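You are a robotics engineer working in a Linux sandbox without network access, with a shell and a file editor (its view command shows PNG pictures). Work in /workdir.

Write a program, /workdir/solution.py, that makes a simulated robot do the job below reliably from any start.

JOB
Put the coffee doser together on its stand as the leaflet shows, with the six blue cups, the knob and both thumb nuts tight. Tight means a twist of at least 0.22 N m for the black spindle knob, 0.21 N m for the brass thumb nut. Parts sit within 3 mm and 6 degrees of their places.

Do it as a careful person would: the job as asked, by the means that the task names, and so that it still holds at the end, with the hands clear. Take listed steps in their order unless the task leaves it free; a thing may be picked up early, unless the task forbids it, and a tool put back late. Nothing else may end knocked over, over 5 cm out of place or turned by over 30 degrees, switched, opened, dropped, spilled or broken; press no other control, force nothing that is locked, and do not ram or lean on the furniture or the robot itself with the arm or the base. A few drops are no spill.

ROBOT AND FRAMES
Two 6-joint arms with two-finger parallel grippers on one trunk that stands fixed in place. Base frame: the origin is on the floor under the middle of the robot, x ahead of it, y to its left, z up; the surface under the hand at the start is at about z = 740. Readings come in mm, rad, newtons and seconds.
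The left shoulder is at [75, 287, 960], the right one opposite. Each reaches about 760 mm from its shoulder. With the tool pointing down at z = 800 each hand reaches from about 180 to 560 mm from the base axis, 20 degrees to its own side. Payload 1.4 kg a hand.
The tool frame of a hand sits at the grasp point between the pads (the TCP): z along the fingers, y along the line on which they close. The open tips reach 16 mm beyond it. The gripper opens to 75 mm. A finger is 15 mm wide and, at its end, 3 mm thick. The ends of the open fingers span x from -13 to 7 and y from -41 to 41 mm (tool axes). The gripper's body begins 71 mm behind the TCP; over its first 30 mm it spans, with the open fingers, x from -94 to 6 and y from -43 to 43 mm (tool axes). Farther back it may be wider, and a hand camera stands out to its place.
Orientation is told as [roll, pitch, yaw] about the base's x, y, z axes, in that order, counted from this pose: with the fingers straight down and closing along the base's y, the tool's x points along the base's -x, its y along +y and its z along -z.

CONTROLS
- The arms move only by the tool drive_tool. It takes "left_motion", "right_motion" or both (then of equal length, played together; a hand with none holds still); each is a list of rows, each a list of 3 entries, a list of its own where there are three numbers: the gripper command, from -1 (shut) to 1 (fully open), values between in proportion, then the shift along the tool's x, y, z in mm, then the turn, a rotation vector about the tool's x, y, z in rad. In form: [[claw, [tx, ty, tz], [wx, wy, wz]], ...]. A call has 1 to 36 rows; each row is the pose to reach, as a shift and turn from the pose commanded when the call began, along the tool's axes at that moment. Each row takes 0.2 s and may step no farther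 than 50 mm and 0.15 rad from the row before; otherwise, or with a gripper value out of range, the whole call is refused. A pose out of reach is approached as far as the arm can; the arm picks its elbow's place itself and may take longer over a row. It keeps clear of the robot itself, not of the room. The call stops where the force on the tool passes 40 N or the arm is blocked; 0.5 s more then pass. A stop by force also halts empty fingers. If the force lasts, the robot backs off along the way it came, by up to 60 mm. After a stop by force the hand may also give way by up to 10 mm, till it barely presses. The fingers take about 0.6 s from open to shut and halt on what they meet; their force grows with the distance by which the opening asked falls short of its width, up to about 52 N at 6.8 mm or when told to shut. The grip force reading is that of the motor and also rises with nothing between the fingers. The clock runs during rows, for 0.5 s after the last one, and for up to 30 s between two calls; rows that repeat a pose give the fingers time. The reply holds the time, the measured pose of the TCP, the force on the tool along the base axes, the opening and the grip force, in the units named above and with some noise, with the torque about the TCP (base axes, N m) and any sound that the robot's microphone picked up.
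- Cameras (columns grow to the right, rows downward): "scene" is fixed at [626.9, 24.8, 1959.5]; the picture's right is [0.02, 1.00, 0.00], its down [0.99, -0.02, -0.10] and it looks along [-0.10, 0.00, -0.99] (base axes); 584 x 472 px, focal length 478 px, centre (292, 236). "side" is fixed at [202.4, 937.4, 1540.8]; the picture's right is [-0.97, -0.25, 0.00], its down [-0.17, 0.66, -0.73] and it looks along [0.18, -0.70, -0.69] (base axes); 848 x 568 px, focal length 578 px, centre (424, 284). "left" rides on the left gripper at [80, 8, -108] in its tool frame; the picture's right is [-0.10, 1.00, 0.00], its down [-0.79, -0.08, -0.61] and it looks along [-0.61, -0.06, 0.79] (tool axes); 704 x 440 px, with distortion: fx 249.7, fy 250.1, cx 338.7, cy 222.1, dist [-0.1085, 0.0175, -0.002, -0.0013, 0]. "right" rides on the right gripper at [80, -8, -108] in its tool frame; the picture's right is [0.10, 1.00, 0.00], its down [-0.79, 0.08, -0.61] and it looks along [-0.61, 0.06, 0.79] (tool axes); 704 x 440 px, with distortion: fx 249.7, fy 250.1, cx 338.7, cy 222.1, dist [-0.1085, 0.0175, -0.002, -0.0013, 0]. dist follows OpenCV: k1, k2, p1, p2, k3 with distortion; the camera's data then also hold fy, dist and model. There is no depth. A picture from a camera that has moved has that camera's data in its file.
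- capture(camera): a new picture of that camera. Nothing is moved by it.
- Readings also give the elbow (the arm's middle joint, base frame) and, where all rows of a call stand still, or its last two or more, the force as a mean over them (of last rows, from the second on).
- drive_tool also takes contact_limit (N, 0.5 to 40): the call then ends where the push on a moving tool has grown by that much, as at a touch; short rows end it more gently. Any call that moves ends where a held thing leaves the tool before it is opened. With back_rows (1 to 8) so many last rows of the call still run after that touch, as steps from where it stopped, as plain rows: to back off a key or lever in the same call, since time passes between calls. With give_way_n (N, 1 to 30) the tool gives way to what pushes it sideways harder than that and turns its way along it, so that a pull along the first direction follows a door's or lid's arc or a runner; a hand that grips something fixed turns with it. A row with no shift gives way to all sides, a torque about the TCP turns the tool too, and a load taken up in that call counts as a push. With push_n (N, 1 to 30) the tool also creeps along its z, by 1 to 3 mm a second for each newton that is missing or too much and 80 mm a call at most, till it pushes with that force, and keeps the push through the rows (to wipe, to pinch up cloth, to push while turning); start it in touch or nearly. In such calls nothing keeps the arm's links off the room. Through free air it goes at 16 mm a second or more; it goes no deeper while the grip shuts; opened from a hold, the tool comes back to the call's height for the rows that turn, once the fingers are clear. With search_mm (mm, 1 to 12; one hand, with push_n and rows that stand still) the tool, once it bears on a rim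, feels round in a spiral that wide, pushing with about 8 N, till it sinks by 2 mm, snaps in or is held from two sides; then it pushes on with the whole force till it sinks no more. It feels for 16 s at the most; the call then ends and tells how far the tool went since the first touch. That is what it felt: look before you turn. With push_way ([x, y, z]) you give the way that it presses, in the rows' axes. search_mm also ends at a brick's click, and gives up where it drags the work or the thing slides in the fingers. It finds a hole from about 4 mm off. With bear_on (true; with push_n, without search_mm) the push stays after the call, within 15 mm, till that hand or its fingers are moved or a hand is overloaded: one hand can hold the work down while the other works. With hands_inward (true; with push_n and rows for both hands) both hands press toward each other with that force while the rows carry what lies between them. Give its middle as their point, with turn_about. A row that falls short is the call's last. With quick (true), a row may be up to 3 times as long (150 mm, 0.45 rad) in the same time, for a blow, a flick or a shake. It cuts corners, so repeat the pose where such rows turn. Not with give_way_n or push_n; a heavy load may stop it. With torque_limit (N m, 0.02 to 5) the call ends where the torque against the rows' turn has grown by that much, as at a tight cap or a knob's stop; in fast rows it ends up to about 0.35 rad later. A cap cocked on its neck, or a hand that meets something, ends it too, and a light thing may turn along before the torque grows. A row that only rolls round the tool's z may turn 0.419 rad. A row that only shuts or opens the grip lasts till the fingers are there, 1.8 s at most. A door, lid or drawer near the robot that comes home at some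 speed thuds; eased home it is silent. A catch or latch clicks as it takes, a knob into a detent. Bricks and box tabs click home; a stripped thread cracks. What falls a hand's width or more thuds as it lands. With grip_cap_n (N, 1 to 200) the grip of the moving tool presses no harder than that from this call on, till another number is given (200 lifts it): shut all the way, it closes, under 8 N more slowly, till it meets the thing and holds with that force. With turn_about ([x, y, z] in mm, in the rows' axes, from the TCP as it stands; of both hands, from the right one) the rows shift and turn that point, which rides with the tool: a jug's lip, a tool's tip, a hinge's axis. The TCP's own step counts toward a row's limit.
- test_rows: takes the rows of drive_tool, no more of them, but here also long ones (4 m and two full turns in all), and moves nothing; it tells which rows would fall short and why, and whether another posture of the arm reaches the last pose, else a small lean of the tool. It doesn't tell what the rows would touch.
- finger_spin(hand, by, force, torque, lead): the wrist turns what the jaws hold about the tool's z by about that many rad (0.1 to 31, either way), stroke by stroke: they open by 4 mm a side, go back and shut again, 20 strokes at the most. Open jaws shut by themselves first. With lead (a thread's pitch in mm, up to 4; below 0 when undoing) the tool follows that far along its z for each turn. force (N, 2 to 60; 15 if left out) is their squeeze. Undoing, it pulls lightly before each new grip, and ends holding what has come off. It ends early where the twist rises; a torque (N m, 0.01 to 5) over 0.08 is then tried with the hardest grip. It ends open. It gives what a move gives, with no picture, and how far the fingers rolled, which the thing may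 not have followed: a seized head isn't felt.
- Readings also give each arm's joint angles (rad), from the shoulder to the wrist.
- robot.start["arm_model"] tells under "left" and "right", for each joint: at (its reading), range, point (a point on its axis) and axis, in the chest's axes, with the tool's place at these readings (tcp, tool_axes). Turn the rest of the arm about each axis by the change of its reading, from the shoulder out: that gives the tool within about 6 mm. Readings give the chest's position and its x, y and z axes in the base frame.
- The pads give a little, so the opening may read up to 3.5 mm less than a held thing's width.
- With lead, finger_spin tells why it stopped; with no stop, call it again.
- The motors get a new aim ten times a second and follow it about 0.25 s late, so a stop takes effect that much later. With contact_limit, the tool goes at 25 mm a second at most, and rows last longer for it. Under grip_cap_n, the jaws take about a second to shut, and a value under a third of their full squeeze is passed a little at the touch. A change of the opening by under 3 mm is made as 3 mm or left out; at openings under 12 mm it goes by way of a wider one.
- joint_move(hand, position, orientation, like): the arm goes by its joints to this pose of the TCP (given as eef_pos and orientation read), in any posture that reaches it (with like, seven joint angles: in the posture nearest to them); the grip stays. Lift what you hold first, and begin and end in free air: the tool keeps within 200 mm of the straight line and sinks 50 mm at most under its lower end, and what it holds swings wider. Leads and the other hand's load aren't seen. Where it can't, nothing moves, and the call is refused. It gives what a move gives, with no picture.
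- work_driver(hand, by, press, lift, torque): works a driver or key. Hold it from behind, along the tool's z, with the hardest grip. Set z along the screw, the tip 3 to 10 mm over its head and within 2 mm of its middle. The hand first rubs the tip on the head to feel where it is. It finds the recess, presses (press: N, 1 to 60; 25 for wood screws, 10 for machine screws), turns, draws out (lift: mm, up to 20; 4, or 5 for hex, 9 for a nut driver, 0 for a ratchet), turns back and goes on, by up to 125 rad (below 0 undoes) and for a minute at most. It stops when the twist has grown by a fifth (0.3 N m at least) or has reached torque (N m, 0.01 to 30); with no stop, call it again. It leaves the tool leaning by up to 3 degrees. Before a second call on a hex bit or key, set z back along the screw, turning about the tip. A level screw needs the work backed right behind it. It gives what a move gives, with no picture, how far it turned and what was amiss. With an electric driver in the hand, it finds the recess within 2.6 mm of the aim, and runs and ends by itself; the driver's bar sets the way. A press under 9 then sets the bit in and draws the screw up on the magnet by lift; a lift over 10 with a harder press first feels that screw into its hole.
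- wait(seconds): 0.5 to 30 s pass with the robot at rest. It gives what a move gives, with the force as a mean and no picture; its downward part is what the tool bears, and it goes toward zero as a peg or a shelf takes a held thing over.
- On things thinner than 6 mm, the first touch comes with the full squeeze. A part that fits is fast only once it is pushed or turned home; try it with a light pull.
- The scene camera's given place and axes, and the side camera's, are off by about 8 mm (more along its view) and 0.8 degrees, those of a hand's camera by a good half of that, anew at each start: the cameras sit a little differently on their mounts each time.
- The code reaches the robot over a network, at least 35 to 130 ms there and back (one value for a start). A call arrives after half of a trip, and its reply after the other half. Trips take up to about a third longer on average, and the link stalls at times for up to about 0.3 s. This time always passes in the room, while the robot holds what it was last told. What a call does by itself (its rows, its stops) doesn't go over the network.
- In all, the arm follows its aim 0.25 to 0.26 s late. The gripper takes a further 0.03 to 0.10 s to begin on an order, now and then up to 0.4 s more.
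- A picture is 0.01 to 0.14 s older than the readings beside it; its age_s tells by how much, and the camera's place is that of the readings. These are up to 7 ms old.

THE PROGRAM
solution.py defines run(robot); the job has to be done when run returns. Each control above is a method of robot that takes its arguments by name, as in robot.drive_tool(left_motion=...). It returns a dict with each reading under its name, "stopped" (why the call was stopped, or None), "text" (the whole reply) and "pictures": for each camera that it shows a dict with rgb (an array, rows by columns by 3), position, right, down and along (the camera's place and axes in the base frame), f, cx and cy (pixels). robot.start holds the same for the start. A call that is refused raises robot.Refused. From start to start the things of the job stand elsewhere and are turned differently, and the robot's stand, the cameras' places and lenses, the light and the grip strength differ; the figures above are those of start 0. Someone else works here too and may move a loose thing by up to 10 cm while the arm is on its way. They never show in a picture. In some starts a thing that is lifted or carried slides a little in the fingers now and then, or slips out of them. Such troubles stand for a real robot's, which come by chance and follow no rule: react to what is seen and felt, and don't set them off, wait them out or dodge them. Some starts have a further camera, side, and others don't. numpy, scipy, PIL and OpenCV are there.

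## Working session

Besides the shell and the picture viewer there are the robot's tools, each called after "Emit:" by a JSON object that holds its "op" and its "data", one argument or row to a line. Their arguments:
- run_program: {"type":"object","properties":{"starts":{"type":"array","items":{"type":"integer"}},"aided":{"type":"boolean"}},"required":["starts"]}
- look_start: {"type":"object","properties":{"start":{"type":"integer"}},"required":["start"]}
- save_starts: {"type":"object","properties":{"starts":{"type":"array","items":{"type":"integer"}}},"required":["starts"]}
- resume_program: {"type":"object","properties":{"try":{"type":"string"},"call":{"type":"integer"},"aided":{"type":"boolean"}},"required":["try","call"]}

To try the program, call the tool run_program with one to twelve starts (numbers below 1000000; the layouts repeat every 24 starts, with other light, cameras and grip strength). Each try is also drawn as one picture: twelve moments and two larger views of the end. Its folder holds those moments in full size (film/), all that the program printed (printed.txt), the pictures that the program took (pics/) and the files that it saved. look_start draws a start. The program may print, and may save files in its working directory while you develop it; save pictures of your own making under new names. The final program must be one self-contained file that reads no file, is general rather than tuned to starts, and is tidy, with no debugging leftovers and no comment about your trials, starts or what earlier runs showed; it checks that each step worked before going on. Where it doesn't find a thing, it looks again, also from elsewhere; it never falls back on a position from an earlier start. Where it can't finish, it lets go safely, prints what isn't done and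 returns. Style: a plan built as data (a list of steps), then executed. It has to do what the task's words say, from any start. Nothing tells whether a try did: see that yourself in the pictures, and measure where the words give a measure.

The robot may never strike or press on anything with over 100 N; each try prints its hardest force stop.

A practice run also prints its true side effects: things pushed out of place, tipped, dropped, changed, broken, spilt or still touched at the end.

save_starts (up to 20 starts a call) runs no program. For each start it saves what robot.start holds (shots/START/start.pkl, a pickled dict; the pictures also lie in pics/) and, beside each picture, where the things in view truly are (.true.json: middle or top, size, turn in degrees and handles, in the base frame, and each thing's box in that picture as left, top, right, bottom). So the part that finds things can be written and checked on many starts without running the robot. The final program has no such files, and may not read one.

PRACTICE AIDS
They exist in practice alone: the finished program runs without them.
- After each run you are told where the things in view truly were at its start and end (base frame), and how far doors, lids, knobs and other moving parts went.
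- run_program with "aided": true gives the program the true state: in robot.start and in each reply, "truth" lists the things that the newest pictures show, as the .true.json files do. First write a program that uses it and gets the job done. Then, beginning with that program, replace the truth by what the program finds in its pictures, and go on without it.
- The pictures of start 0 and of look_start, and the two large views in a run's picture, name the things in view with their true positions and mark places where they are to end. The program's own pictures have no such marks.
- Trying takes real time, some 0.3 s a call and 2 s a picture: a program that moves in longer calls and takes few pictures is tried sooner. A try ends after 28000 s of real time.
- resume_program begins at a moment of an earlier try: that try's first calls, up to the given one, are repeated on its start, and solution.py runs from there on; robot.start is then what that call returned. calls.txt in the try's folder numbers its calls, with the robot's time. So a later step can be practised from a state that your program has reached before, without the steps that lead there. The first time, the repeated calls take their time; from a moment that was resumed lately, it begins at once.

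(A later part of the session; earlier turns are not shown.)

Emit:
{"op": "run_program", "data": {
  "starts": [194,195,196,197,198,201,202,204,206,211,212,214],
  "aided": true
}}

```text
start 194: the program ran to its end; ended at 1817 s after 665 calls; force stops 0; side effects: none; picture: runs/028_start194/film.png
truly, at the start (base frame, mm): white wear plate middle [560.0, 357.0, 751.0], turned -74.0 degrees; cup rotor middle [334.0, 317.0, 758.0], turned -94.0 degrees; blue dosing cup middle [310.0, -180.0, 762.0], turned 89.0 degrees; blue dosing cup middle [484.0, -210.0, 762.0], turned -177.0 degrees; blue dosing cup middle [365.0, -158.0, 762.0], turned 86.0 degrees; blue dosing cup middle [366.0, -409.0, 762.0], turned 178.0 degrees; blue dosing cup middle [425.0, -320.0, 762.0], turned -5.0 degrees; blue dosing cup middle [479.0, -274.0, 762.0], turned 110.0 degrees; gold top disc middle [466.0, 502.0, 752.0], turned -104.0 degrees; black spacer middle [331.0, 52.0, 762.0], turned 61.0 degrees; black spacer middle [671.0, 89.0, 762.0], turned 21.0 degrees; hopper bridge middle [486.0, -77.0, 746.0], turned 2.0 degrees; clear hopper middle [703.0, -199.0, 782.0], turned -116.0 degrees; hopper lid middle [624.0, -345.0, 755.0], turned 134.0 degrees; black spindle knob middle [372.0, 180.0, 751.0], turned 169.0 degrees; brass thumb nut middle [328.0, -67.0, 747.0], turned 15.0 degrees
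truly, at the end (base frame, mm): white wear plate middle [518.0, 105.0, 796.0], turned -90.0 degrees; cup rotor middle [518.0, 105.0, 813.0], turned -149.0 degrees; blue dosing cup middle [570.0, 105.0, 817.0], turned 140.0 degrees; blue dosing cup middle [492.0, 150.0, 817.0], turned -166.0 degrees; blue dosing cup middle [544.0, 150.0, 817.0], turned 117.0 degrees; blue dosing cup middle [466.0, 105.0, 817.0], turned -122.0 degrees; blue dosing cup middle [492.0, 60.0, 817.0], turned 35.0 degrees; blue dosing cup middle [544.0, 60.0, 817.0], turned 141.0 degrees; gold top disc middle [518.0, 105.0, 843.0], turned -150.0 degrees; black spacer middle [570.0, 202.0, 821.0], turned 82.0 degrees; black spacer middle [570.0, 8.0, 821.0], turned 71.0 degrees; hopper bridge middle [571.0, 105.0, 849.0], turned -90.0 degrees; clear hopper middle [571.0, 105.0, 883.0], turned -87.0 degrees; hopper lid middle [571.0, 105.0, 934.0], turned -176.0 degrees; black spindle knob middle [518.0, 105.0, 866.0], turned 142.0 degrees; brass thumb nut middle [570.0, 8.0, 862.0], turned 1.0 degrees
END t 1816.6 calls 665 cpu 171.456649701

start 195: the program ran to its end; ended at 1842 s after 651 calls; force stops 0; side effects: none; picture: runs/028_start195/film.png
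truly, at the start (base frame, mm): white wear plate middle [508.0, 406.0, 751.0], turned -71.0 degrees; cup rotor middle [316.0, 349.0, 758.0], turned -84.0 degrees; blue dosing cup middle [419.0, -168.0, 762.0], turned -123.0 degrees; blue dosing cup middle [316.0, -20.0, 762.0], turned -56.0 degrees; blue dosing cup middle [426.0, -363.0, 762.0], turned -116.0 degrees; blue dosing cup middle [305.0, -365.0, 762.0], turned 106.0 degrees; blue dosing cup middle [253.0, -36.0, 762.0], turned -161.0 degrees; blue dosing cup middle [297.0, 105.0, 762.0], turned -128.0 degrees; gold top disc middle [411.0, 529.0, 752.0], turned -93.0 degrees; black spacer middle [309.0, 43.0, 762.0], turned 1.0 degrees; black spacer middle [305.0, -280.0, 762.0], turned -139.0 degrees; hopper bridge middle [472.0, -36.0, 746.0], turned 1.0 degrees; clear hopper middle [615.0, -204.0, 782.0], turned 59.0 degrees; hopper lid middle [523.0, -367.0, 755.0], turned 91.0 degrees; black spindle knob middle [340.0, 186.0, 751.0], turned -154.0 degrees; brass thumb nut middle [256.0, 198.0, 747.0], turned -43.0 degrees
truly, at the end (base frame, mm): white wear plate middle [468.0, 155.0, 796.0], turned -90.0 degrees; cup rotor middle [468.0, 155.0, 813.0], turned -150.0 degrees; blue dosing cup middle [441.0, 200.0, 817.0], turned -93.0 degrees; blue dosing cup middle [520.0, 155.0, 817.0], turned -16.0 degrees; blue dosing cup middle [442.0, 110.0, 817.0], turned -65.0 degrees; blue dosing cup middle [416.0, 155.0, 817.0], turned -163.0 degrees; blue dosing cup middle [494.0, 200.0, 817.0], turned -129.0 degrees; blue dosing cup middle [494.0, 110.0, 817.0], turned -117.0 degrees; gold top disc middle [468.0, 155.0, 843.0], turned -151.0 degrees; black spacer middle [520.0, 252.0, 821.0], turned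 34.0 degrees; black spacer middle [520.0, 58.0, 821.0], turned -109.0 degrees; hopper bridge middle [520.0, 156.0, 849.0], turned -90.0 degrees; clear hopper middle [520.0, 156.0, 883.0], turned 79.0 degrees; hopper lid middle [520.0, 156.0, 934.0], turned 142.0 degrees; black spindle knob middle [468.0, 155.0, 866.0], turned 174.0 degrees; brass thumb nut middle [520.0, 58.0, 862.0], turned -104.0 degrees
END t 1841.8 calls 651 cpu 146.15457969300002

start 196: the program ran to its end; ended at 1832 s after 641 calls; force stops 0; side effects: none; picture: runs/028_start196/film.png
truly, at the start (base frame, mm): white wear plate middle [592.0, 466.0, 751.0], turned -76.0 degrees; cup rotor middle [372.0, 413.0, 758.0], turned -82.0 degrees; blue dosing cup middle [597.0, -180.0, 762.0], turned -64.0 degrees; blue dosing cup middle [331.0, -164.0, 762.0], turned -91.0 degrees; blue dosing cup middle [295.0, 46.0, 762.0], turned -93.0 degrees; blue dosing cup middle [336.0, -28.0, 762.0], turned 170.0 degrees; blue dosing cup middle [355.0, 48.0, 762.0], turned 118.0 degrees; blue dosing cup middle [421.0, -275.0, 762.0], turned 2.0 degrees; gold top disc middle [441.0, 587.0, 752.0], turned -89.0 degrees; black spacer middle [407.0, 73.0, 762.0], turned 171.0 degrees; black spacer middle [348.0, 147.0, 762.0], turned -109.0 degrees; hopper bridge middle [503.0, 22.0, 746.0], turned 0.0 degrees; clear hopper middle [578.0, -85.0, 788.0], turned -90.0 degrees; hopper lid middle [582.0, -264.0, 755.0], turned -1.0 degrees; black spindle knob middle [660.0, 305.0, 751.0], turned -75.0 degrees; brass thumb nut middle [297.0, 180.0, 747.0], turned -139.0 degrees
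truly, at the end (base frame, mm): white wear plate middle [518.0, 205.0, 796.0], turned -90.0 degrees; cup rotor middle [518.0, 205.0, 813.0], turned -90.0 degrees; blue dosing cup middle [492.0, 160.0, 817.0], turned -35.0 degrees; blue dosing cup middle [492.0, 250.0, 817.0], turned -42.0 degrees; blue dosing cup middle [570.0, 205.0, 817.0], turned -57.0 degrees; blue dosing cup middle [544.0, 160.0, 817.0], turned -180.0 degrees; blue dosing cup middle [544.0, 250.0, 817.0], turned 128.0 degrees; blue dosing cup middle [466.0, 205.0, 817.0], turned 42.0 degrees; gold top disc middle [518.0, 205.0, 843.0], turned -150.0 degrees; black spacer middle [570.0, 108.0, 821.0], turned 161.0 degrees; black spacer middle [570.0, 302.0, 821.0], turned -79.0 degrees; hopper bridge middle [571.0, 205.0, 849.0], turned -90.0 degrees; clear hopper middle [570.0, 205.0, 883.0], turned -50.0 degrees; hopper lid middle [570.0, 205.0, 934.0], turned 89.0 degrees; black spindle knob middle [518.0, 205.0, 866.0], turned -76.0 degrees; brass thumb nut middle [570.0, 108.0, 862.0], turned -145.0 degrees
END t 1832.3 calls 641 cpu 165.331203345

start 197: the program ran to its end; ended at 2087 s after 746 calls; force stops 0; side effects: none; picture: runs/028_start197/film.png
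truly, at the start (base frame, mm): white wear plate middle [558.0, 250.0, 751.0], turned -70.0 degrees; cup rotor middle [380.0, 218.0, 758.0], turned -85.0 degrees; blue dosing cup middle [411.0, -472.0, 762.0], turned -53.0 degrees; blue dosing cup middle [346.0, -254.0, 762.0], turned 154.0 degrees; blue dosing cup middle [511.0, -434.0, 762.0], turned 96.0 degrees; blue dosing cup middle [379.0, -49.0, 762.0], turned -144.0 degrees; blue dosing cup middle [301.0, -335.0, 762.0], turned 146.0 degrees; blue dosing cup middle [628.0, -392.0, 762.0], turned 162.0 degrees; gold top disc middle [481.0, 416.0, 752.0], turned -94.0 degrees; black spacer middle [651.0, 14.0, 762.0], turned 114.0 degrees; black spacer middle [409.0, -311.0, 762.0], turned 32.0 degrees; hopper bridge middle [508.0, -184.0, 746.0], turned 2.0 degrees; clear hopper middle [578.0, -285.0, 788.0], turned -90.0 degrees; hopper lid middle [674.0, -489.0, 755.0], turned 137.0 degrees; black spindle knob middle [302.0, -110.0, 751.0], turned -173.0 degrees; brass thumb nut middle [296.0, 6.0, 747.0], turned -65.0 degrees
truly, at the end (base frame, mm): white wear plate middle [518.0, 5.0, 796.0], turned -89.0 degrees; cup rotor middle [518.0, 5.0, 813.0], turned -89.0 degrees; blue dosing cup middle [544.0, -40.0, 817.0], turned 18.0 degrees; blue dosing cup middle [492.0, 50.0, 817.0], turned 174.0 degrees; blue dosing cup middle [570.0, 5.0, 817.0], turned 143.0 degrees; blue dosing cup middle [544.0, 50.0, 817.0], turned -134.0 degrees; blue dosing cup middle [466.0, 5.0, 817.0], turned -135.0 degrees; blue dosing cup middle [492.0, -40.0, 817.0], turned -166.0 degrees; gold top disc middle [518.0, 5.0, 843.0], turned -150.0 degrees; black spacer middle [570.0, 102.0, 821.0], turned 114.0 degrees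; black spacer middle [570.0, -91.0, 821.0], turned 63.0 degrees; hopper bridge middle [570.0, 5.0, 849.0], turned 90.0 degrees; clear hopper middle [571.0, 5.0, 883.0], turned -70.0 degrees; hopper lid middle [572.0, 5.0, 934.0], turned -173.0 degrees; black spindle knob middle [518.0, 5.0, 866.0], turned -180.0 degrees; brass thumb nut middle [570.0, 102.0, 862.0], turned -61.0 degrees
Trouble: the cup is not where it was
END t 2087.2 calls 746 cpu 173.843644165

start 198: the program ran to its end; ended at 1933 s after 667 calls; force stops 0; side effects: none; picture: runs/028_start198/film.png
truly, at the start (base frame, mm): white wear plate middle [508.0, 250.0, 751.0], turned -70.0 degrees; cup rotor middle [323.0, 220.0, 758.0], turned -78.0 degrees; blue dosing cup middle [248.0, -284.0, 762.0], turned -138.0 degrees; blue dosing cup middle [368.0, -328.0, 762.0], turned -65.0 degrees; blue dosing cup middle [387.0, -388.0, 762.0], turned 32.0 degrees; blue dosing cup middle [287.0, -174.0, 762.0], turned 21.0 degrees; blue dosing cup middle [344.0, -250.0, 762.0], turned 135.0 degrees; blue dosing cup middle [474.0, -383.0, 762.0], turned -86.0 degrees; gold top disc middle [476.0, 405.0, 752.0], turned -89.0 degrees; black spacer middle [312.0, -40.0, 762.0], turned -171.0 degrees; black spacer middle [597.0, -89.0, 762.0], turned -97.0 degrees; hopper bridge middle [453.0, -178.0, 746.0], turned 0.0 degrees; clear hopper middle [670.0, -280.0, 782.0], turned -66.0 degrees; hopper lid middle [637.0, -424.0, 755.0], turned -17.0 degrees; black spindle knob middle [260.0, -67.0, 751.0], turned 81.0 degrees; brass thumb nut middle [254.0, 30.0, 747.0], turned -177.0 degrees
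truly, at the end (base frame, mm): white wear plate middle [468.0, 5.0, 796.0], turned -90.0 degrees; cup rotor middle [468.0, 5.0, 813.0], turned -90.0 degrees; blue dosing cup middle [416.0, 5.0, 817.0], turned -87.0 degrees; blue dosing cup middle [442.0, 50.0, 817.0], turned -24.0 degrees; blue dosing cup middle [494.0, -40.0, 817.0], turned 92.0 degrees; blue dosing cup middle [520.0, 5.0, 817.0], turned 61.0 degrees; blue dosing cup middle [442.0, -40.0, 817.0], turned 156.0 degrees; blue dosing cup middle [494.0, 50.0, 817.0], turned -35.0 degrees; gold top disc middle [468.0, 5.0, 843.0], turned -150.0 degrees; black spacer middle [520.0, 102.0, 821.0], turned -151.0 degrees; black spacer middle [520.0, -92.0, 821.0], turned -76.0 degrees; hopper bridge middle [520.0, 5.0, 849.0], turned 90.0 degrees; clear hopper middle [521.0, 5.0, 883.0], turned -22.0 degrees; hopper lid middle [521.0, 5.0, 934.0], turned 23.0 degrees; black spindle knob middle [468.0, 5.0, 866.0], turned 87.0 degrees; brass thumb nut middle [520.0, 102.0, 862.0], turned -158.0 degrees
Trouble: the red cup is not where it was
END t 1932.8 calls 667 cpu 151.212247225

start 201: the program ran to its end; ended at 1949 s after 690 calls; force stops 0; side effects: none; picture: runs/028_start201/film.png
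truly, at the start (base frame, mm): white wear plate middle [508.0, 350.0, 751.0], turned -70.0 degrees; cup rotor middle [274.0, 209.0, 758.0], turned 164.0 degrees; blue dosing cup middle [288.0, 37.0, 762.0], turned 71.0 degrees; blue dosing cup middle [493.0, -286.0, 762.0], turned 3.0 degrees; blue dosing cup middle [336.0, -122.0, 762.0], turned 52.0 degrees; blue dosing cup middle [609.0, 2.0, 762.0], turned 2.0 degrees; blue dosing cup middle [622.0, -216.0, 762.0], turned 141.0 degrees; blue dosing cup middle [372.0, -247.0, 762.0], turned 36.0 degrees; gold top disc middle [504.0, 506.0, 752.0], turned -92.0 degrees; black spacer middle [332.0, -24.0, 762.0], turned -140.0 degrees; black spacer middle [295.0, -311.0, 762.0], turned -35.0 degrees; hopper bridge middle [531.0, -81.0, 746.0], turned -176.0 degrees; clear hopper middle [528.0, -185.0, 788.0], turned -90.0 degrees; hopper lid middle [361.0, -405.0, 755.0], turned 16.0 degrees; black spindle knob middle [253.0, -41.0, 751.0], turned -178.0 degrees; brass thumb nut middle [634.0, 191.0, 747.0], turned 91.0 degrees
truly, at the end (base frame, mm): white wear plate middle [468.0, 105.0, 796.0], turned -90.0 degrees; cup rotor middle [468.0, 105.0, 813.0], turned -150.0 degrees; blue dosing cup middle [520.0, 105.0, 817.0], turned 121.0 degrees; blue dosing cup middle [494.0, 60.0, 817.0], turned 43.0 degrees; blue dosing cup middle [494.0, 150.0, 817.0], turned 69.0 degrees; blue dosing cup middle [416.0, 105.0, 817.0], turned 18.0 degrees; blue dosing cup middle [442.0, 60.0, 817.0], turned 120.0 degrees; blue dosing cup middle [442.0, 150.0, 817.0], turned 55.0 degrees; gold top disc middle [468.0, 105.0, 843.0], turned -150.0 degrees; black spacer middle [520.0, 203.0, 821.0], turned -110.0 degrees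; black spacer middle [520.0, 8.0, 821.0], turned 45.0 degrees; hopper bridge middle [520.0, 105.0, 849.0], turned 90.0 degrees; clear hopper middle [520.0, 106.0, 883.0], turned -68.0 degrees; hopper lid middle [520.0, 107.0, 934.0], turned 56.0 degrees; black spindle knob middle [468.0, 105.0, 866.0], turned -161.0 degrees; brass thumb nut middle [520.0, 8.0, 862.0], turned 58.0 degrees
Trouble: the cup is not where it was
Trouble: the bridge is not where it was
END t 1948.5 calls 690 cpu 222.775135151

start 202: the program ran to its end; ended at 1535 s after 617 calls; force stops 0; side effects: none; picture: runs/028_start202/film.png
truly, at the start (base frame, mm): white wear plate middle [578.0, 257.0, 751.0], turned -77.0 degrees; cup rotor middle [373.0, 220.0, 758.0], turned -78.0 degrees; blue dosing cup middle [465.0, -458.0, 762.0], turned -150.0 degrees; blue dosing cup middle [366.0, -211.0, 762.0], turned -1.0 degrees; blue dosing cup middle [387.0, -25.0, 762.0], turned 138.0 degrees; blue dosing cup middle [297.0, -418.0, 762.0], turned -18.0 degrees; blue dosing cup middle [374.0, -422.0, 762.0], turned -27.0 degrees; blue dosing cup middle [292.0, -84.0, 762.0], turned -16.0 degrees; gold top disc middle [515.0, 399.0, 752.0], turned -87.0 degrees; black spacer middle [331.0, -28.0, 762.0], turned -19.0 degrees; black spacer middle [380.0, -87.0, 762.0], turned -112.0 degrees; hopper bridge middle [529.0, -178.0, 746.0], turned -6.0 degrees; clear hopper middle [458.0, -334.0, 782.0], turned 95.0 degrees; hopper lid middle [672.0, -411.0, 755.0], turned 162.0 degrees; black spindle knob middle [392.0, 65.0, 751.0], turned 32.0 degrees; brass thumb nut middle [324.0, 81.0, 747.0], turned 110.0 degrees
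truly, at the end (base frame, mm): white wear plate middle [518.0, 5.0, 796.0], turned -90.0 degrees; cup rotor middle [518.0, 5.0, 813.0], turned -90.0 degrees; blue dosing cup middle [544.0, -40.0, 817.0], turned -91.0 degrees; blue dosing cup middle [492.0, -40.0, 817.0], turned 9.0 degrees; blue dosing cup middle [544.0, 50.0, 817.0], turned 127.0 degrees; blue dosing cup middle [466.0, 5.0, 817.0], turned 73.0 degrees; blue dosing cup middle [492.0, 50.0, 817.0], turned 23.0 degrees; blue dosing cup middle [570.0, 5.0, 817.0], turned 36.0 degrees; gold top disc middle [518.0, 5.0, 843.0], turned -150.0 degrees; black spacer middle [570.0, 102.0, 821.0], turned 1.0 degrees; black spacer middle [570.0, -92.0, 821.0], turned -122.0 degrees; hopper bridge middle [570.0, 5.0, 849.0], turned 90.0 degrees; clear hopper middle [449.0, -306.0, 769.0], turned 90.0 degrees; hopper lid middle [672.0, -411.0, 755.0], turned 162.0 degrees; black spindle knob middle [518.0, 5.0, 866.0], turned -11.0 degrees; brass thumb nut middle [570.0, 102.0, 862.0], turned 95.0 degrees
Trouble: the cup is not where it was
Trouble: the hopper is not where it was
Trouble: the hopper is not where it was
Trouble: the hopper is not where it was
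Trouble: no hand can take the nut to its place
Trouble: no hand can take the nut to its place
Trouble: no hand can take the nut to its place
Trouble: no hand can take the nut to its place
Trouble: no hand can take the nut to its place
Not done: put on the nut
Not done: screw down the nut
Not done: put on the hopper
Not done: put on the lid
END t 1534.8 calls 617 cpu 194.393848204

start 204: the program ran to its end; ended at 2301 s after 831 calls; force stops 0; side effects: none; picture: runs/028_start204/film.png
truly, at the start (base frame, mm): white wear plate middle [608.0, 250.0, 751.0], turned -70.0 degrees; cup rotor middle [396.0, 248.0, 758.0], turned -96.0 degrees; blue dosing cup middle [342.0, -43.0, 762.0], turned -15.0 degrees; blue dosing cup middle [353.0, -281.0, 762.0], turned -28.0 degrees; blue dosing cup middle [442.0, -410.0, 762.0], turned 9.0 degrees; blue dosing cup middle [520.0, -458.0, 762.0], turned -6.0 degrees; blue dosing cup middle [491.0, -329.0, 762.0], turned 13.0 degrees; blue dosing cup middle [705.0, -189.0, 762.0], turned -64.0 degrees; gold top disc middle [473.0, 447.0, 752.0], turned 86.0 degrees; black spacer middle [338.0, 133.0, 762.0], turned 66.0 degrees; black spacer middle [339.0, 32.0, 762.0], turned -147.0 degrees; hopper bridge middle [543.0, -167.0, 746.0], turned -2.0 degrees; clear hopper middle [628.0, -285.0, 788.0], turned -90.0 degrees; hopper lid middle [678.0, -437.0, 755.0], turned 135.0 degrees; black spindle knob middle [418.0, -77.0, 751.0], turned 59.0 degrees; brass thumb nut middle [419.0, 0.0, 747.0], turned -115.0 degrees
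truly, at the end (base frame, mm): white wear plate middle [568.0, 5.0, 796.0], turned -90.0 degrees; cup rotor middle [568.0, 5.0, 813.0], turned -90.0 degrees; blue dosing cup middle [620.0, 5.0, 817.0], turned 24.0 degrees; blue dosing cup middle [594.0, 51.0, 817.0], turned -9.0 degrees; blue dosing cup middle [542.0, 50.0, 817.0], turned 57.0 degrees; blue dosing cup middle [594.0, -40.0, 817.0], turned 43.0 degrees; blue dosing cup middle [542.0, -40.0, 817.0], turned 51.0 degrees; blue dosing cup middle [516.0, 5.0, 817.0], turned -25.0 degrees; gold top disc middle [568.0, 5.0, 843.0], turned 30.0 degrees; black spacer middle [620.0, -92.0, 821.0], turned 37.0 degrees; black spacer middle [620.0, 102.0, 821.0], turned -129.0 degrees; hopper bridge middle [620.0, 5.0, 849.0], turned 90.0 degrees; clear hopper middle [621.0, 5.0, 883.0], turned -56.0 degrees; hopper lid middle [621.0, 5.0, 934.0], turned 174.0 degrees; black spindle knob middle [568.0, 5.0, 866.0], turned 48.0 degrees; brass thumb nut middle [620.0, 102.0, 862.0], turned -129.0 degrees
Trouble: the nut is not where it was
Trouble: the lid does not go in
END t 2300.6 calls 831 cpu 179.00697777599999

start 206: the program ran to its end; ended at 1956 s after 706 calls; force stops 0; side effects: none; picture: runs/028_start206/film.png
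truly, at the start (base frame, mm): white wear plate middle [573.0, 405.0, 751.0], turned 164.0 degrees; cup rotor middle [358.0, 402.0, 758.0], turned -82.0 degrees; blue dosing cup middle [659.0, -61.0, 762.0], turned 45.0 degrees; blue dosing cup middle [379.0, 36.0, 762.0], turned 107.0 degrees; blue dosing cup middle [276.0, -248.0, 762.0], turned -19.0 degrees; blue dosing cup middle [302.0, -28.0, 762.0], turned -1.0 degrees; blue dosing cup middle [418.0, -186.0, 762.0], turned 137.0 degrees; blue dosing cup middle [762.0, -161.0, 762.0], turned -145.0 degrees; gold top disc middle [479.0, 596.0, 752.0], turned 2.0 degrees; black spacer middle [346.0, -222.0, 762.0], turned -143.0 degrees; black spacer middle [645.0, 142.0, 762.0], turned -91.0 degrees; hopper bridge middle [483.0, -38.0, 746.0], turned 1.0 degrees; clear hopper middle [425.0, -283.0, 782.0], turned -102.0 degrees; hopper lid middle [640.0, -304.0, 755.0], turned 26.0 degrees; black spindle knob middle [330.0, 237.0, 751.0], turned 89.0 degrees; brass thumb nut middle [374.0, 152.0, 747.0], turned -95.0 degrees
truly, at the end (base frame, mm): white wear plate middle [518.0, 155.0, 796.0], turned -90.0 degrees; cup rotor middle [518.0, 155.0, 813.0], turned -150.0 degrees; blue dosing cup middle [492.0, 110.0, 817.0], turned 65.0 degrees; blue dosing cup middle [544.0, 200.0, 817.0], turned 117.0 degrees; blue dosing cup middle [544.0, 110.0, 817.0], turned 81.0 degrees; blue dosing cup middle [570.0, 154.0, 817.0], turned 49.0 degrees; blue dosing cup middle [492.0, 200.0, 817.0], turned 177.0 degrees; blue dosing cup middle [466.0, 155.0, 817.0], turned -114.0 degrees; gold top disc middle [518.0, 155.0, 843.0], turned -30.0 degrees; black spacer middle [570.0, 58.0, 821.0], turned -121.0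 degrees; black spacer middle [570.0, 252.0, 821.0], turned -120.0 degrees; hopper bridge middle [571.0, 155.0, 849.0], turned -90.0 degrees; clear hopper middle [571.0, 155.0, 883.0], turned -50.0 degrees; hopper lid middle [572.0, 155.0, 934.0], turned 66.0 degrees; black spindle knob middle [518.0, 155.0, 866.0], turned 90.0 degrees; brass thumb nut middle [570.0, 252.0, 862.0], turned -116.0 degrees
Trouble: the disc is not where it was
END t 1956.2 calls 706 cpu 173.145903638

start 211: the program ran to its end; ended at 2376 s after 792 calls; force stops 0; side effects: doser hopper is still touched; picture: runs/028_start211/film.png
truly, at the start (base frame, mm): white wear plate middle [463.0, 387.0, 751.0], turned -75.0 degrees; cup rotor middle [281.0, 308.0, 758.0], turned -89.0 degrees; blue dosing cup middle [387.0, -208.0, 762.0], turned 8.0 degrees; blue dosing cup middle [249.0, -127.0, 762.0], turned -100.0 degrees; blue dosing cup middle [225.0, 71.0, 762.0], turned -163.0 degrees; blue dosing cup middle [226.0, -283.0, 762.0], turned 1.0 degrees; blue dosing cup middle [559.0, -100.0, 762.0], turned 179.0 degrees; blue dosing cup middle [496.0, -298.0, 762.0], turned 171.0 degrees; gold top disc middle [346.0, 494.0, 752.0], turned -85.0 degrees; black spacer middle [277.0, 57.0, 762.0], turned -70.0 degrees; black spacer middle [334.0, -219.0, 762.0], turned -2.0 degrees; hopper bridge middle [402.0, -72.0, 746.0], turned 0.0 degrees; clear hopper middle [528.0, 18.0, 782.0], turned -2.0 degrees; hopper lid middle [318.0, -404.0, 755.0], turned 47.0 degrees; black spindle knob middle [220.0, 155.0, 751.0], turned -122.0 degrees; brass thumb nut middle [200.0, -96.0, 747.0], turned 91.0 degrees
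truly, at the end (base frame, mm): white wear plate middle [418.0, 105.0, 796.0], turned -90.0 degrees; cup rotor middle [418.0, 105.0, 813.0], turned -90.0 degrees; blue dosing cup middle [392.0, 150.0, 817.0], turned 18.0 degrees; blue dosing cup middle [470.0, 105.0, 817.0], turned -50.0 degrees; blue dosing cup middle [444.0, 150.0, 817.0], turned -112.0 degrees; blue dosing cup middle [392.0, 60.0, 817.0], turned 71.0 degrees; blue dosing cup middle [366.0, 104.0, 817.0], turned 142.0 degrees; blue dosing cup middle [444.0, 60.0, 817.0], turned -148.0 degrees; gold top disc middle [418.0, 105.0, 843.0], turned -150.0 degrees; black spacer middle [470.0, 202.0, 821.0], turned -30.0 degrees; black spacer middle [470.0, 8.0, 821.0], turned -11.0 degrees; hopper bridge middle [470.0, 105.0, 849.0], turned -90.0 degrees; clear hopper middle [521.0, 26.0, 801.0], turned -2.0 degrees; hopper lid middle [318.0, -404.0, 755.0], turned 47.0 degrees; black spindle knob middle [418.0, 105.0, 866.0], turned 168.0 degrees; brass thumb nut middle [470.0, 8.0, 862.0], turned -180.0 degrees
Trouble: the cup is not where it was
Trouble: the knob does not go in
Trouble: the knob does not go in
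Trouble: the left arm has no free way
Trouble: the left arm has no free way
Trouble: the left arm has no free way
Trouble: the left arm has no free way
Trouble: the left arm has no free way
Trouble: the left arm has no free way
Trouble: the left arm has no free way
Trouble: the left arm has no free way
Trouble: the left arm has no free way
Trouble: the left arm has no free way
Not done: put on the hopper
Not done: put on the lid
END t 2280.3 calls 792 cpu 346.08999766

start 212: the program ran to its end; ended at 1999 s after 711 calls; force stops 0; side effects: none; picture: runs/028_start212/film.png
truly, at the start (base frame, mm): white wear plate middle [558.0, 350.0, 751.0], turned -70.0 degrees; cup rotor middle [366.0, 314.0, 758.0], turned -76.0 degrees; blue dosing cup middle [297.0, -219.0, 762.0], turned 19.0 degrees; blue dosing cup middle [480.0, -272.0, 762.0], turned 74.0 degrees; blue dosing cup middle [697.0, -69.0, 762.0], turned 169.0 degrees; blue dosing cup middle [304.0, -15.0, 762.0], turned -170.0 degrees; blue dosing cup middle [644.0, -181.0, 762.0], turned 64.0 degrees; blue dosing cup middle [624.0, -342.0, 762.0], turned 14.0 degrees; gold top disc middle [480.0, 517.0, 752.0], turned -95.0 degrees; black spacer middle [358.0, 41.0, 762.0], turned 163.0 degrees; black spacer middle [369.0, 147.0, 762.0], turned 37.0 degrees; hopper bridge middle [502.0, -74.0, 746.0], turned 0.0 degrees; clear hopper middle [664.0, 74.0, 782.0], turned -79.0 degrees; hopper lid middle [453.0, -353.0, 755.0], turned -178.0 degrees; black spindle knob middle [331.0, -127.0, 751.0], turned 28.0 degrees; brass thumb nut middle [305.0, 57.0, 747.0], turned -86.0 degrees
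truly, at the end (base frame, mm): white wear plate middle [518.0, 105.0, 796.0], turned -90.0 degrees; cup rotor middle [518.0, 105.0, 813.0], turned -90.0 degrees; blue dosing cup middle [544.0, 150.0, 817.0], turned 50.0 degrees; blue dosing cup middle [544.0, 60.0, 817.0], turned 104.0 degrees; blue dosing cup middle [466.0, 105.0, 817.0], turned 180.0 degrees; blue dosing cup middle [570.0, 105.0, 817.0], turned -131.0 degrees; blue dosing cup middle [492.0, 60.0, 817.0], turned 83.0 degrees; blue dosing cup middle [492.0, 150.0, 817.0], turned 45.0 degrees; gold top disc middle [518.0, 105.0, 843.0], turned -150.0 degrees; black spacer middle [570.0, 202.0, 821.0], turned -177.0 degrees; black spacer middle [570.0, 9.0, 821.0], turned 8.0 degrees; hopper bridge middle [571.0, 105.0, 849.0], turned -90.0 degrees; clear hopper middle [571.0, 105.0, 883.0], turned -51.0 degrees; hopper lid middle [571.0, 105.0, 934.0], turned -138.0 degrees; black spindle knob middle [518.0, 105.0, 866.0], turned 40.0 degrees; brass thumb nut middle [570.0, 202.0, 862.0], turned -78.0 degrees
Trouble: the cup is not where it was
Trouble: the fingers have missed the nut
END t 1999.0 calls 711 cpu 149.154333756

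start 214: the program ran to its end; ended at 2163 s after 822 calls; force stops 0; side effects: none; picture: runs/028_start214/film.png
truly, at the start (base frame, mm): white wear plate middle [608.0, 400.0, 751.0], turned -70.0 degrees; cup rotor middle [423.0, 370.0, 758.0], turned -78.0 degrees; blue dosing cup middle [440.0, 62.0, 762.0], turned -179.0 degrees; blue dosing cup middle [503.0, -289.0, 762.0], turned -2.0 degrees; blue dosing cup middle [427.0, -274.0, 762.0], turned -41.0 degrees; blue dosing cup middle [765.0, -141.0, 762.0], turned -141.0 degrees; blue dosing cup middle [500.0, -203.0, 762.0], turned -49.0 degrees; blue dosing cup middle [342.0, -46.0, 762.0], turned -156.0 degrees; gold top disc middle [503.0, 562.0, 752.0], turned -92.0 degrees; black spacer middle [408.0, -104.0, 762.0], turned -123.0 degrees; black spacer middle [325.0, -130.0, 762.0], turned -145.0 degrees; hopper bridge middle [562.0, -24.0, 746.0], turned -1.0 degrees; clear hopper middle [628.0, -135.0, 788.0], turned -90.0 degrees; hopper lid middle [672.0, -257.0, 755.0], turned 104.0 degrees; black spindle knob middle [380.0, 86.0, 751.0], turned -150.0 degrees; brass thumb nut middle [367.0, 167.0, 747.0], turned -176.0 degrees
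truly, at the end (base frame, mm): white wear plate middle [568.0, 155.0, 796.0], turned -90.0 degrees; cup rotor middle [568.0, 155.0, 813.0], turned -90.0 degrees; blue dosing cup middle [620.0, 155.0, 817.0], turned -159.0 degrees; blue dosing cup middle [542.0, 111.0, 817.0], turned 38.0 degrees; blue dosing cup middle [541.0, 200.0, 817.0], turned 20.0 degrees; blue dosing cup middle [516.0, 156.0, 817.0], turned -120.0 degrees; blue dosing cup middle [593.0, 111.0, 817.0], turned -18.0 degrees; blue dosing cup middle [594.0, 200.0, 817.0], turned -141.0 degrees; gold top disc middle [568.0, 155.0, 843.0], turned -150.0 degrees; black spacer middle [620.0, 58.0, 821.0], turned -102.0 degrees; black spacer middle [620.0, 252.0, 821.0], turned -100.0 degrees; hopper bridge middle [620.0, 155.0, 849.0], turned -90.0 degrees; clear hopper middle [620.0, 155.0, 883.0], turned -21.0 degrees; hopper lid middle [620.0, 156.0, 934.0], turned 174.0 degrees; black spindle knob middle [568.0, 155.0, 866.0], turned -140.0 degrees; brass thumb nut middle [620.0, 58.0, 862.0], turned 150.0 degrees
Trouble: the red cup is not where it was
END t 2162.4 calls 822 cpu 204.529605517
```

```bash
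cd /workdir; for s in 194 195 196 197 198 201 204 206 212 214; do echo "=== $s"; grep -n "Trouble\|gone\|SLID\|shows\|surprise\|route lacks\|NOT SHOWN\|direct\|thud\|click\|crack\|fell short\|falls short" runs/028_start$s/log.txt | cut -c1-170; done
```

```text
=== 194
135:   shows cup 2.37 0.35
291:   shows knob 2.46 0.43
498:   shows hopper 2.36 0.42
=== 195
66:   shows knob 2.47 0.42
121:   shows knob 2.44 0.39
=== 196
261:   shows knob 2.55 0.46
471:   direct inf stop 1.1
=== 197
119:   shows cup 0.17 0.05
121:Trouble: the cup is not where it was
177:   gone hopper [ 596.  -294.8  746. ] 0.74 [ 591.  -298.3  746. ]
181:   shows cup 2.15 0.36
198:   shows hopper 2.43 0.52
213:   gone hopper [ 594.5 -294.7  746. ] 0.65 [ 590.4 -298.   746. ]
371:   gone hopper [ 590.5 -302.1  746. ] 0.73 [ 588.7 -300.5  746. ]
381:   SLID
=== 198
118:   shows red cup 2.14 0.41
120:Trouble: the red cup is not where it was
170:   route lacks -2.0084769073925983
414:   route lacks -0.24461353871861213
=== 201
34:   shows cup 0.37 0.12
36:Trouble: the cup is not where it was
173:   shows bridge 1.78 0.42
175:Trouble: the bridge is not where it was
181:   shows hopper 0.89 0.22
183:   shows hopper 2.33 0.54
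=== 204
355:   SLID
358:   SLID
363:   SLID
373:   shows nut 0.07 0.06
375:Trouble: the nut is not where it was
608:Trouble: the lid does not go in
=== 206
203:   shows disc 0.59 0.1
205:Trouble: the disc is not where it was
426:   route lacks -0.5649400813606595
517:   shows hopper 2.28 0.58
545:   SLID
=== 212
170:   shows cup 0.38 0.11
172:Trouble: the cup is not where it was
440:Trouble: the fingers have missed the nut
510:   route lacks -3.5570529169424887
512:   SLID
524:   shows lid 1.62 0.23
=== 214
40:   SLID
140:   shows red cup 0.6 0.07
142:Trouble: the red cup is not where it was
357:   SLID
578:   direct inf stop 1.2
581:   shows hopper 2.57 0.54
588:   SLID
610:   direct inf stop 2.4
```

```bash
cd /workdir; grep -n "Trouble\|gone\|SLID\|shows\|surprise\|route lacks\|NOT SHOWN\|direct\|thud\|click\|crack\|\*\* pick\|find" runs/028_start202/log.txt | cut -c1-190 | head -70; echo; grep -n "Trouble\|gone\|SLID\|shows\|surprise\|route lacks\|NOT SHOWN\|direct\|thud\|click\|crack" runs/028_start211/log.txt | cut -c1-190
```

```text
1:   find stand [(2.06, [508.5, 8.4, 740.0])]
2:   find leaflet [(1.95, [721.4, -18.4, 740.0])]
3:   find plate [(2.6, [569.8, 259.8, 740.0])]
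4:   find disc [(2.63, [507.4, 402.4, 740.0])]
5:   find rotor [(2.52, [364.5, 224.5, 740.0])]
6:   find bridge [(2.7, [519.0, -174.6, 740.0])]
7:   find lid [(2.33, [660.3, -405.4, 740.0])]
8:   find holder [(2.25, [567.3, -280.2, 740.0])]
9:   find cup [(2.77, [356.1, -206.1, 740.0]), (2.73, [286.3, -411.0, 740.0]), (2.71, [454.3, -451.6, 740.0]), (2.7, [378.7, -21.7, 740.0]), (2.69, [282.9, -79.7, 740.0]), (2.64, [363.9, -41
10:   find red cup [(2.72, [347.7, -303.8, 740.0]), (2.67, [476.0, -239.9, 740.0])]
11:   find knob [(2.82, [383.1, 69.5, 740.0])]
12:   find nut [(2.67, [674.4, 26.4, 740.0]), (2.66, [315.8, 85.5, 740.0])]
13:   find spacer [(2.81, [369.4, -83.0, 740.0]), (2.73, [322.5, -23.5, 740.0])]
14:   find hopper [(2.49, [448.0, -329.5, 740.0])]
33:** pick plate [569.6 259.8 740. ] left cost 0.8 lean 30 yaw -17 -> -30 [-5.   2.9 27.8] to [508.5   8.4 785. ] tilt 0 t 104
72:** pick rotor [364.4 224.  740. ] left cost 0.7 lean 30 yaw -18 -> -30 [-2.3  1.3 29.3] to [508.5   8.4 795. ] tilt 0 t 189
96:** pick cup [281.7 -82.4 740. ] left cost 1.9 lean 30 yaw -60 -> -10 [-1.7  3.  32.3] to [560.5   8.2 795. ] tilt 0 t 240
103:   route lacks -0.09126672777516376
112:** pick cup [379.  -21.1 740. ] left cost 0.8 lean 30 yaw -30 -> -40 [-3.   1.7 32.3] to [534.8  53.3 795. ] tilt 0 t 276
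127:** pick cup [ 454.3 -451.6  740. ] right cost 0.7 lean 30 yaw -20 -> 40 [-3.2  1.2 32.3] to [534.3 -36.7 795. ] tilt 0 t 310
146:** pick cup [ 363.9 -415.8  740. ] right cost 0.8 lean 30 yaw -20 -> 30 [-3.2  1.2 32.3] to [482.8  53.6 795. ] tilt 0 t 358
148:   shows cup 1.71 0.3
149:   find cup [(1.42, [284.2, -414.4, 740.0])]
150:Trouble: the cup is not where it was
151:   find cup [(2.7, [285.2, -413.5, 740.0])]
152:** pick cup [ 363.6 -419.6  740. ] right cost 0.8 lean 30 yaw -20 -> 30 [-3.2  1.2 32.3] to [482.8  53.6 795. ] tilt 0 t 378
168:** pick cup [ 356.3 -206.5  740. ] right cost 0.5 lean 23 yaw 20 -> 30 [-2.7 -1.  32.5] to [482.3 -36.5 795. ] tilt 0 t 416
170:   shows red cup 2.51 0.41
186:** pick cup [ 285.4 -414.2  740. ] right cost 0.9 lean 23 yaw -60 -> 30 [-1.5  2.5 32.5] to [456.5   8.7 795. ] tilt 0 t 451
201:** pick disc [506.3 403.  740. ] left cost 0.9 lean 30 yaw 23 -> -40 [-4.3 -1.6 24.8] to [508.5   8.4 831. ] tilt 0 t 487
219:** pick spacer [321.1 -23.5 740. ] left cost 0.7 lean 30 yaw -50 -> -30 [-1.2  1.5 35.3] to [561.  105.2 798. ] tilt 0 t 533
242:** pick spacer [369.6 -83.1 740. ] right cost 0.8 lean 30 yaw 40 -> 30 [-1.5 -1.2 35.3] to [560.1 -88.8 798. ] tilt 0 t 578
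266:** pick knob [383.4  70.6 740. ] left cost 0.8 lean 30 yaw -20 -> -30 [-4.4  1.6 22.3] to [508.5   8.4 861. ] tilt 0 t 636
343:** pick bridge [ 518.3 -174.6  740. ] right cost 6.9 lean 47 yaw -6 -> 91 [39.9 -0.  16.1] to [560.5   8.2 860. ] tilt 4 t 983
345:   shows hopper 0.37 0.13
346:   find hopper [(0.55, [427.6, -323.5, 740.0])]
347:Trouble: the hopper is not where it was
348:   find hopper [(1.62, [457.3, -295.9, 740.0])]
349:** pick bridge [ 519.3 -174.5  740. ] right cost 6.9 lean 47 yaw -6 -> 91 [39.9 -0.  16.1] to [560.5   8.2 860. ] tilt 4 t 1018
351:   shows hopper 0.45 0.11
352:   find hopper [(0.11, [466.8, -314.8, 740.0])]
353:Trouble: the hopper is not where it was
354:   find hopper [(1.24, [503.6, -154.3, 740.0])]
355:** pick hopper [ 503.6 -154.3  740. ] right cost 0.2 lean 23 yaw 10 -> -40 [  3.3 -39.   83.5] to [ 375. -520.  740.] tilt 0 t 1046
357:   shows hopper 0.31 0.09
358:   find hopper [(0.19, [510.0, -174.8, 740.0])]
359:Trouble: the hopper is not where it was
360:   find hopper [(1.54, [457.0, -295.4, 740.0])]
361:** pick bridge [ 517.9 -175.1  740. ] right cost 6.9 lean 47 yaw -6 -> 91 [39.9 -0.  16.1] to [560.5   8.2 860. ] tilt 4 t 1084
376:** pick nut [314.7  85.9 740. ] left cost 1.3 lean 30 yaw -40 -> -20 [-4.1  3.4 18.8] to [561.  105.2 861. ] tilt 0 t 1124
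454:Trouble: no hand can take the nut to its place
455:Trouble: no hand can take the nut to its place
456:Trouble: no hand can take the nut to its place
457:Trouble: no hand can take the nut to its place
458:Trouble: no hand can take the nut to its place

152:   shows cup 0.2 0.07
154:Trouble: the cup is not where it was
157:   route lacks -3.4371036871911045
164:   route lacks -3.6298248249151044
182:   route lacks -0.708885849984835
264:   route lacks -0.10073406430237775
302:Trouble: the knob does not go in
351:Trouble: the knob does not go in
509:   route lacks -11.556725036807364
516:   route lacks -6.787607461875194
529:   shows hopper 1.76 0.42
581:   route lacks -12.33086105630698
582:Trouble: the left arm has no free way
583:   route lacks -12.037166764322865
584:Trouble: the left arm has no free way
585:   route lacks -12.037166764322865
586:Trouble: the left arm has no free way
587:   route lacks -12.037166764322865
588:Trouble: the left arm has no free way
589:   route lacks -12.037166764322865
590:Trouble: the left arm has no free way
591:   route lacks -12.037166764322865
592:Trouble: the left arm has no free way
593:   route lacks -12.037166764322865
594:Trouble: the left arm has no free way
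595:   route lacks -12.037166764322865
596:Trouble: the left arm has no free way
597:   route lacks -12.037166764322865
598:Trouble: the left arm has no free way
599:   route lacks -12.037166764322865
600:Trouble: the left arm has no free way
```

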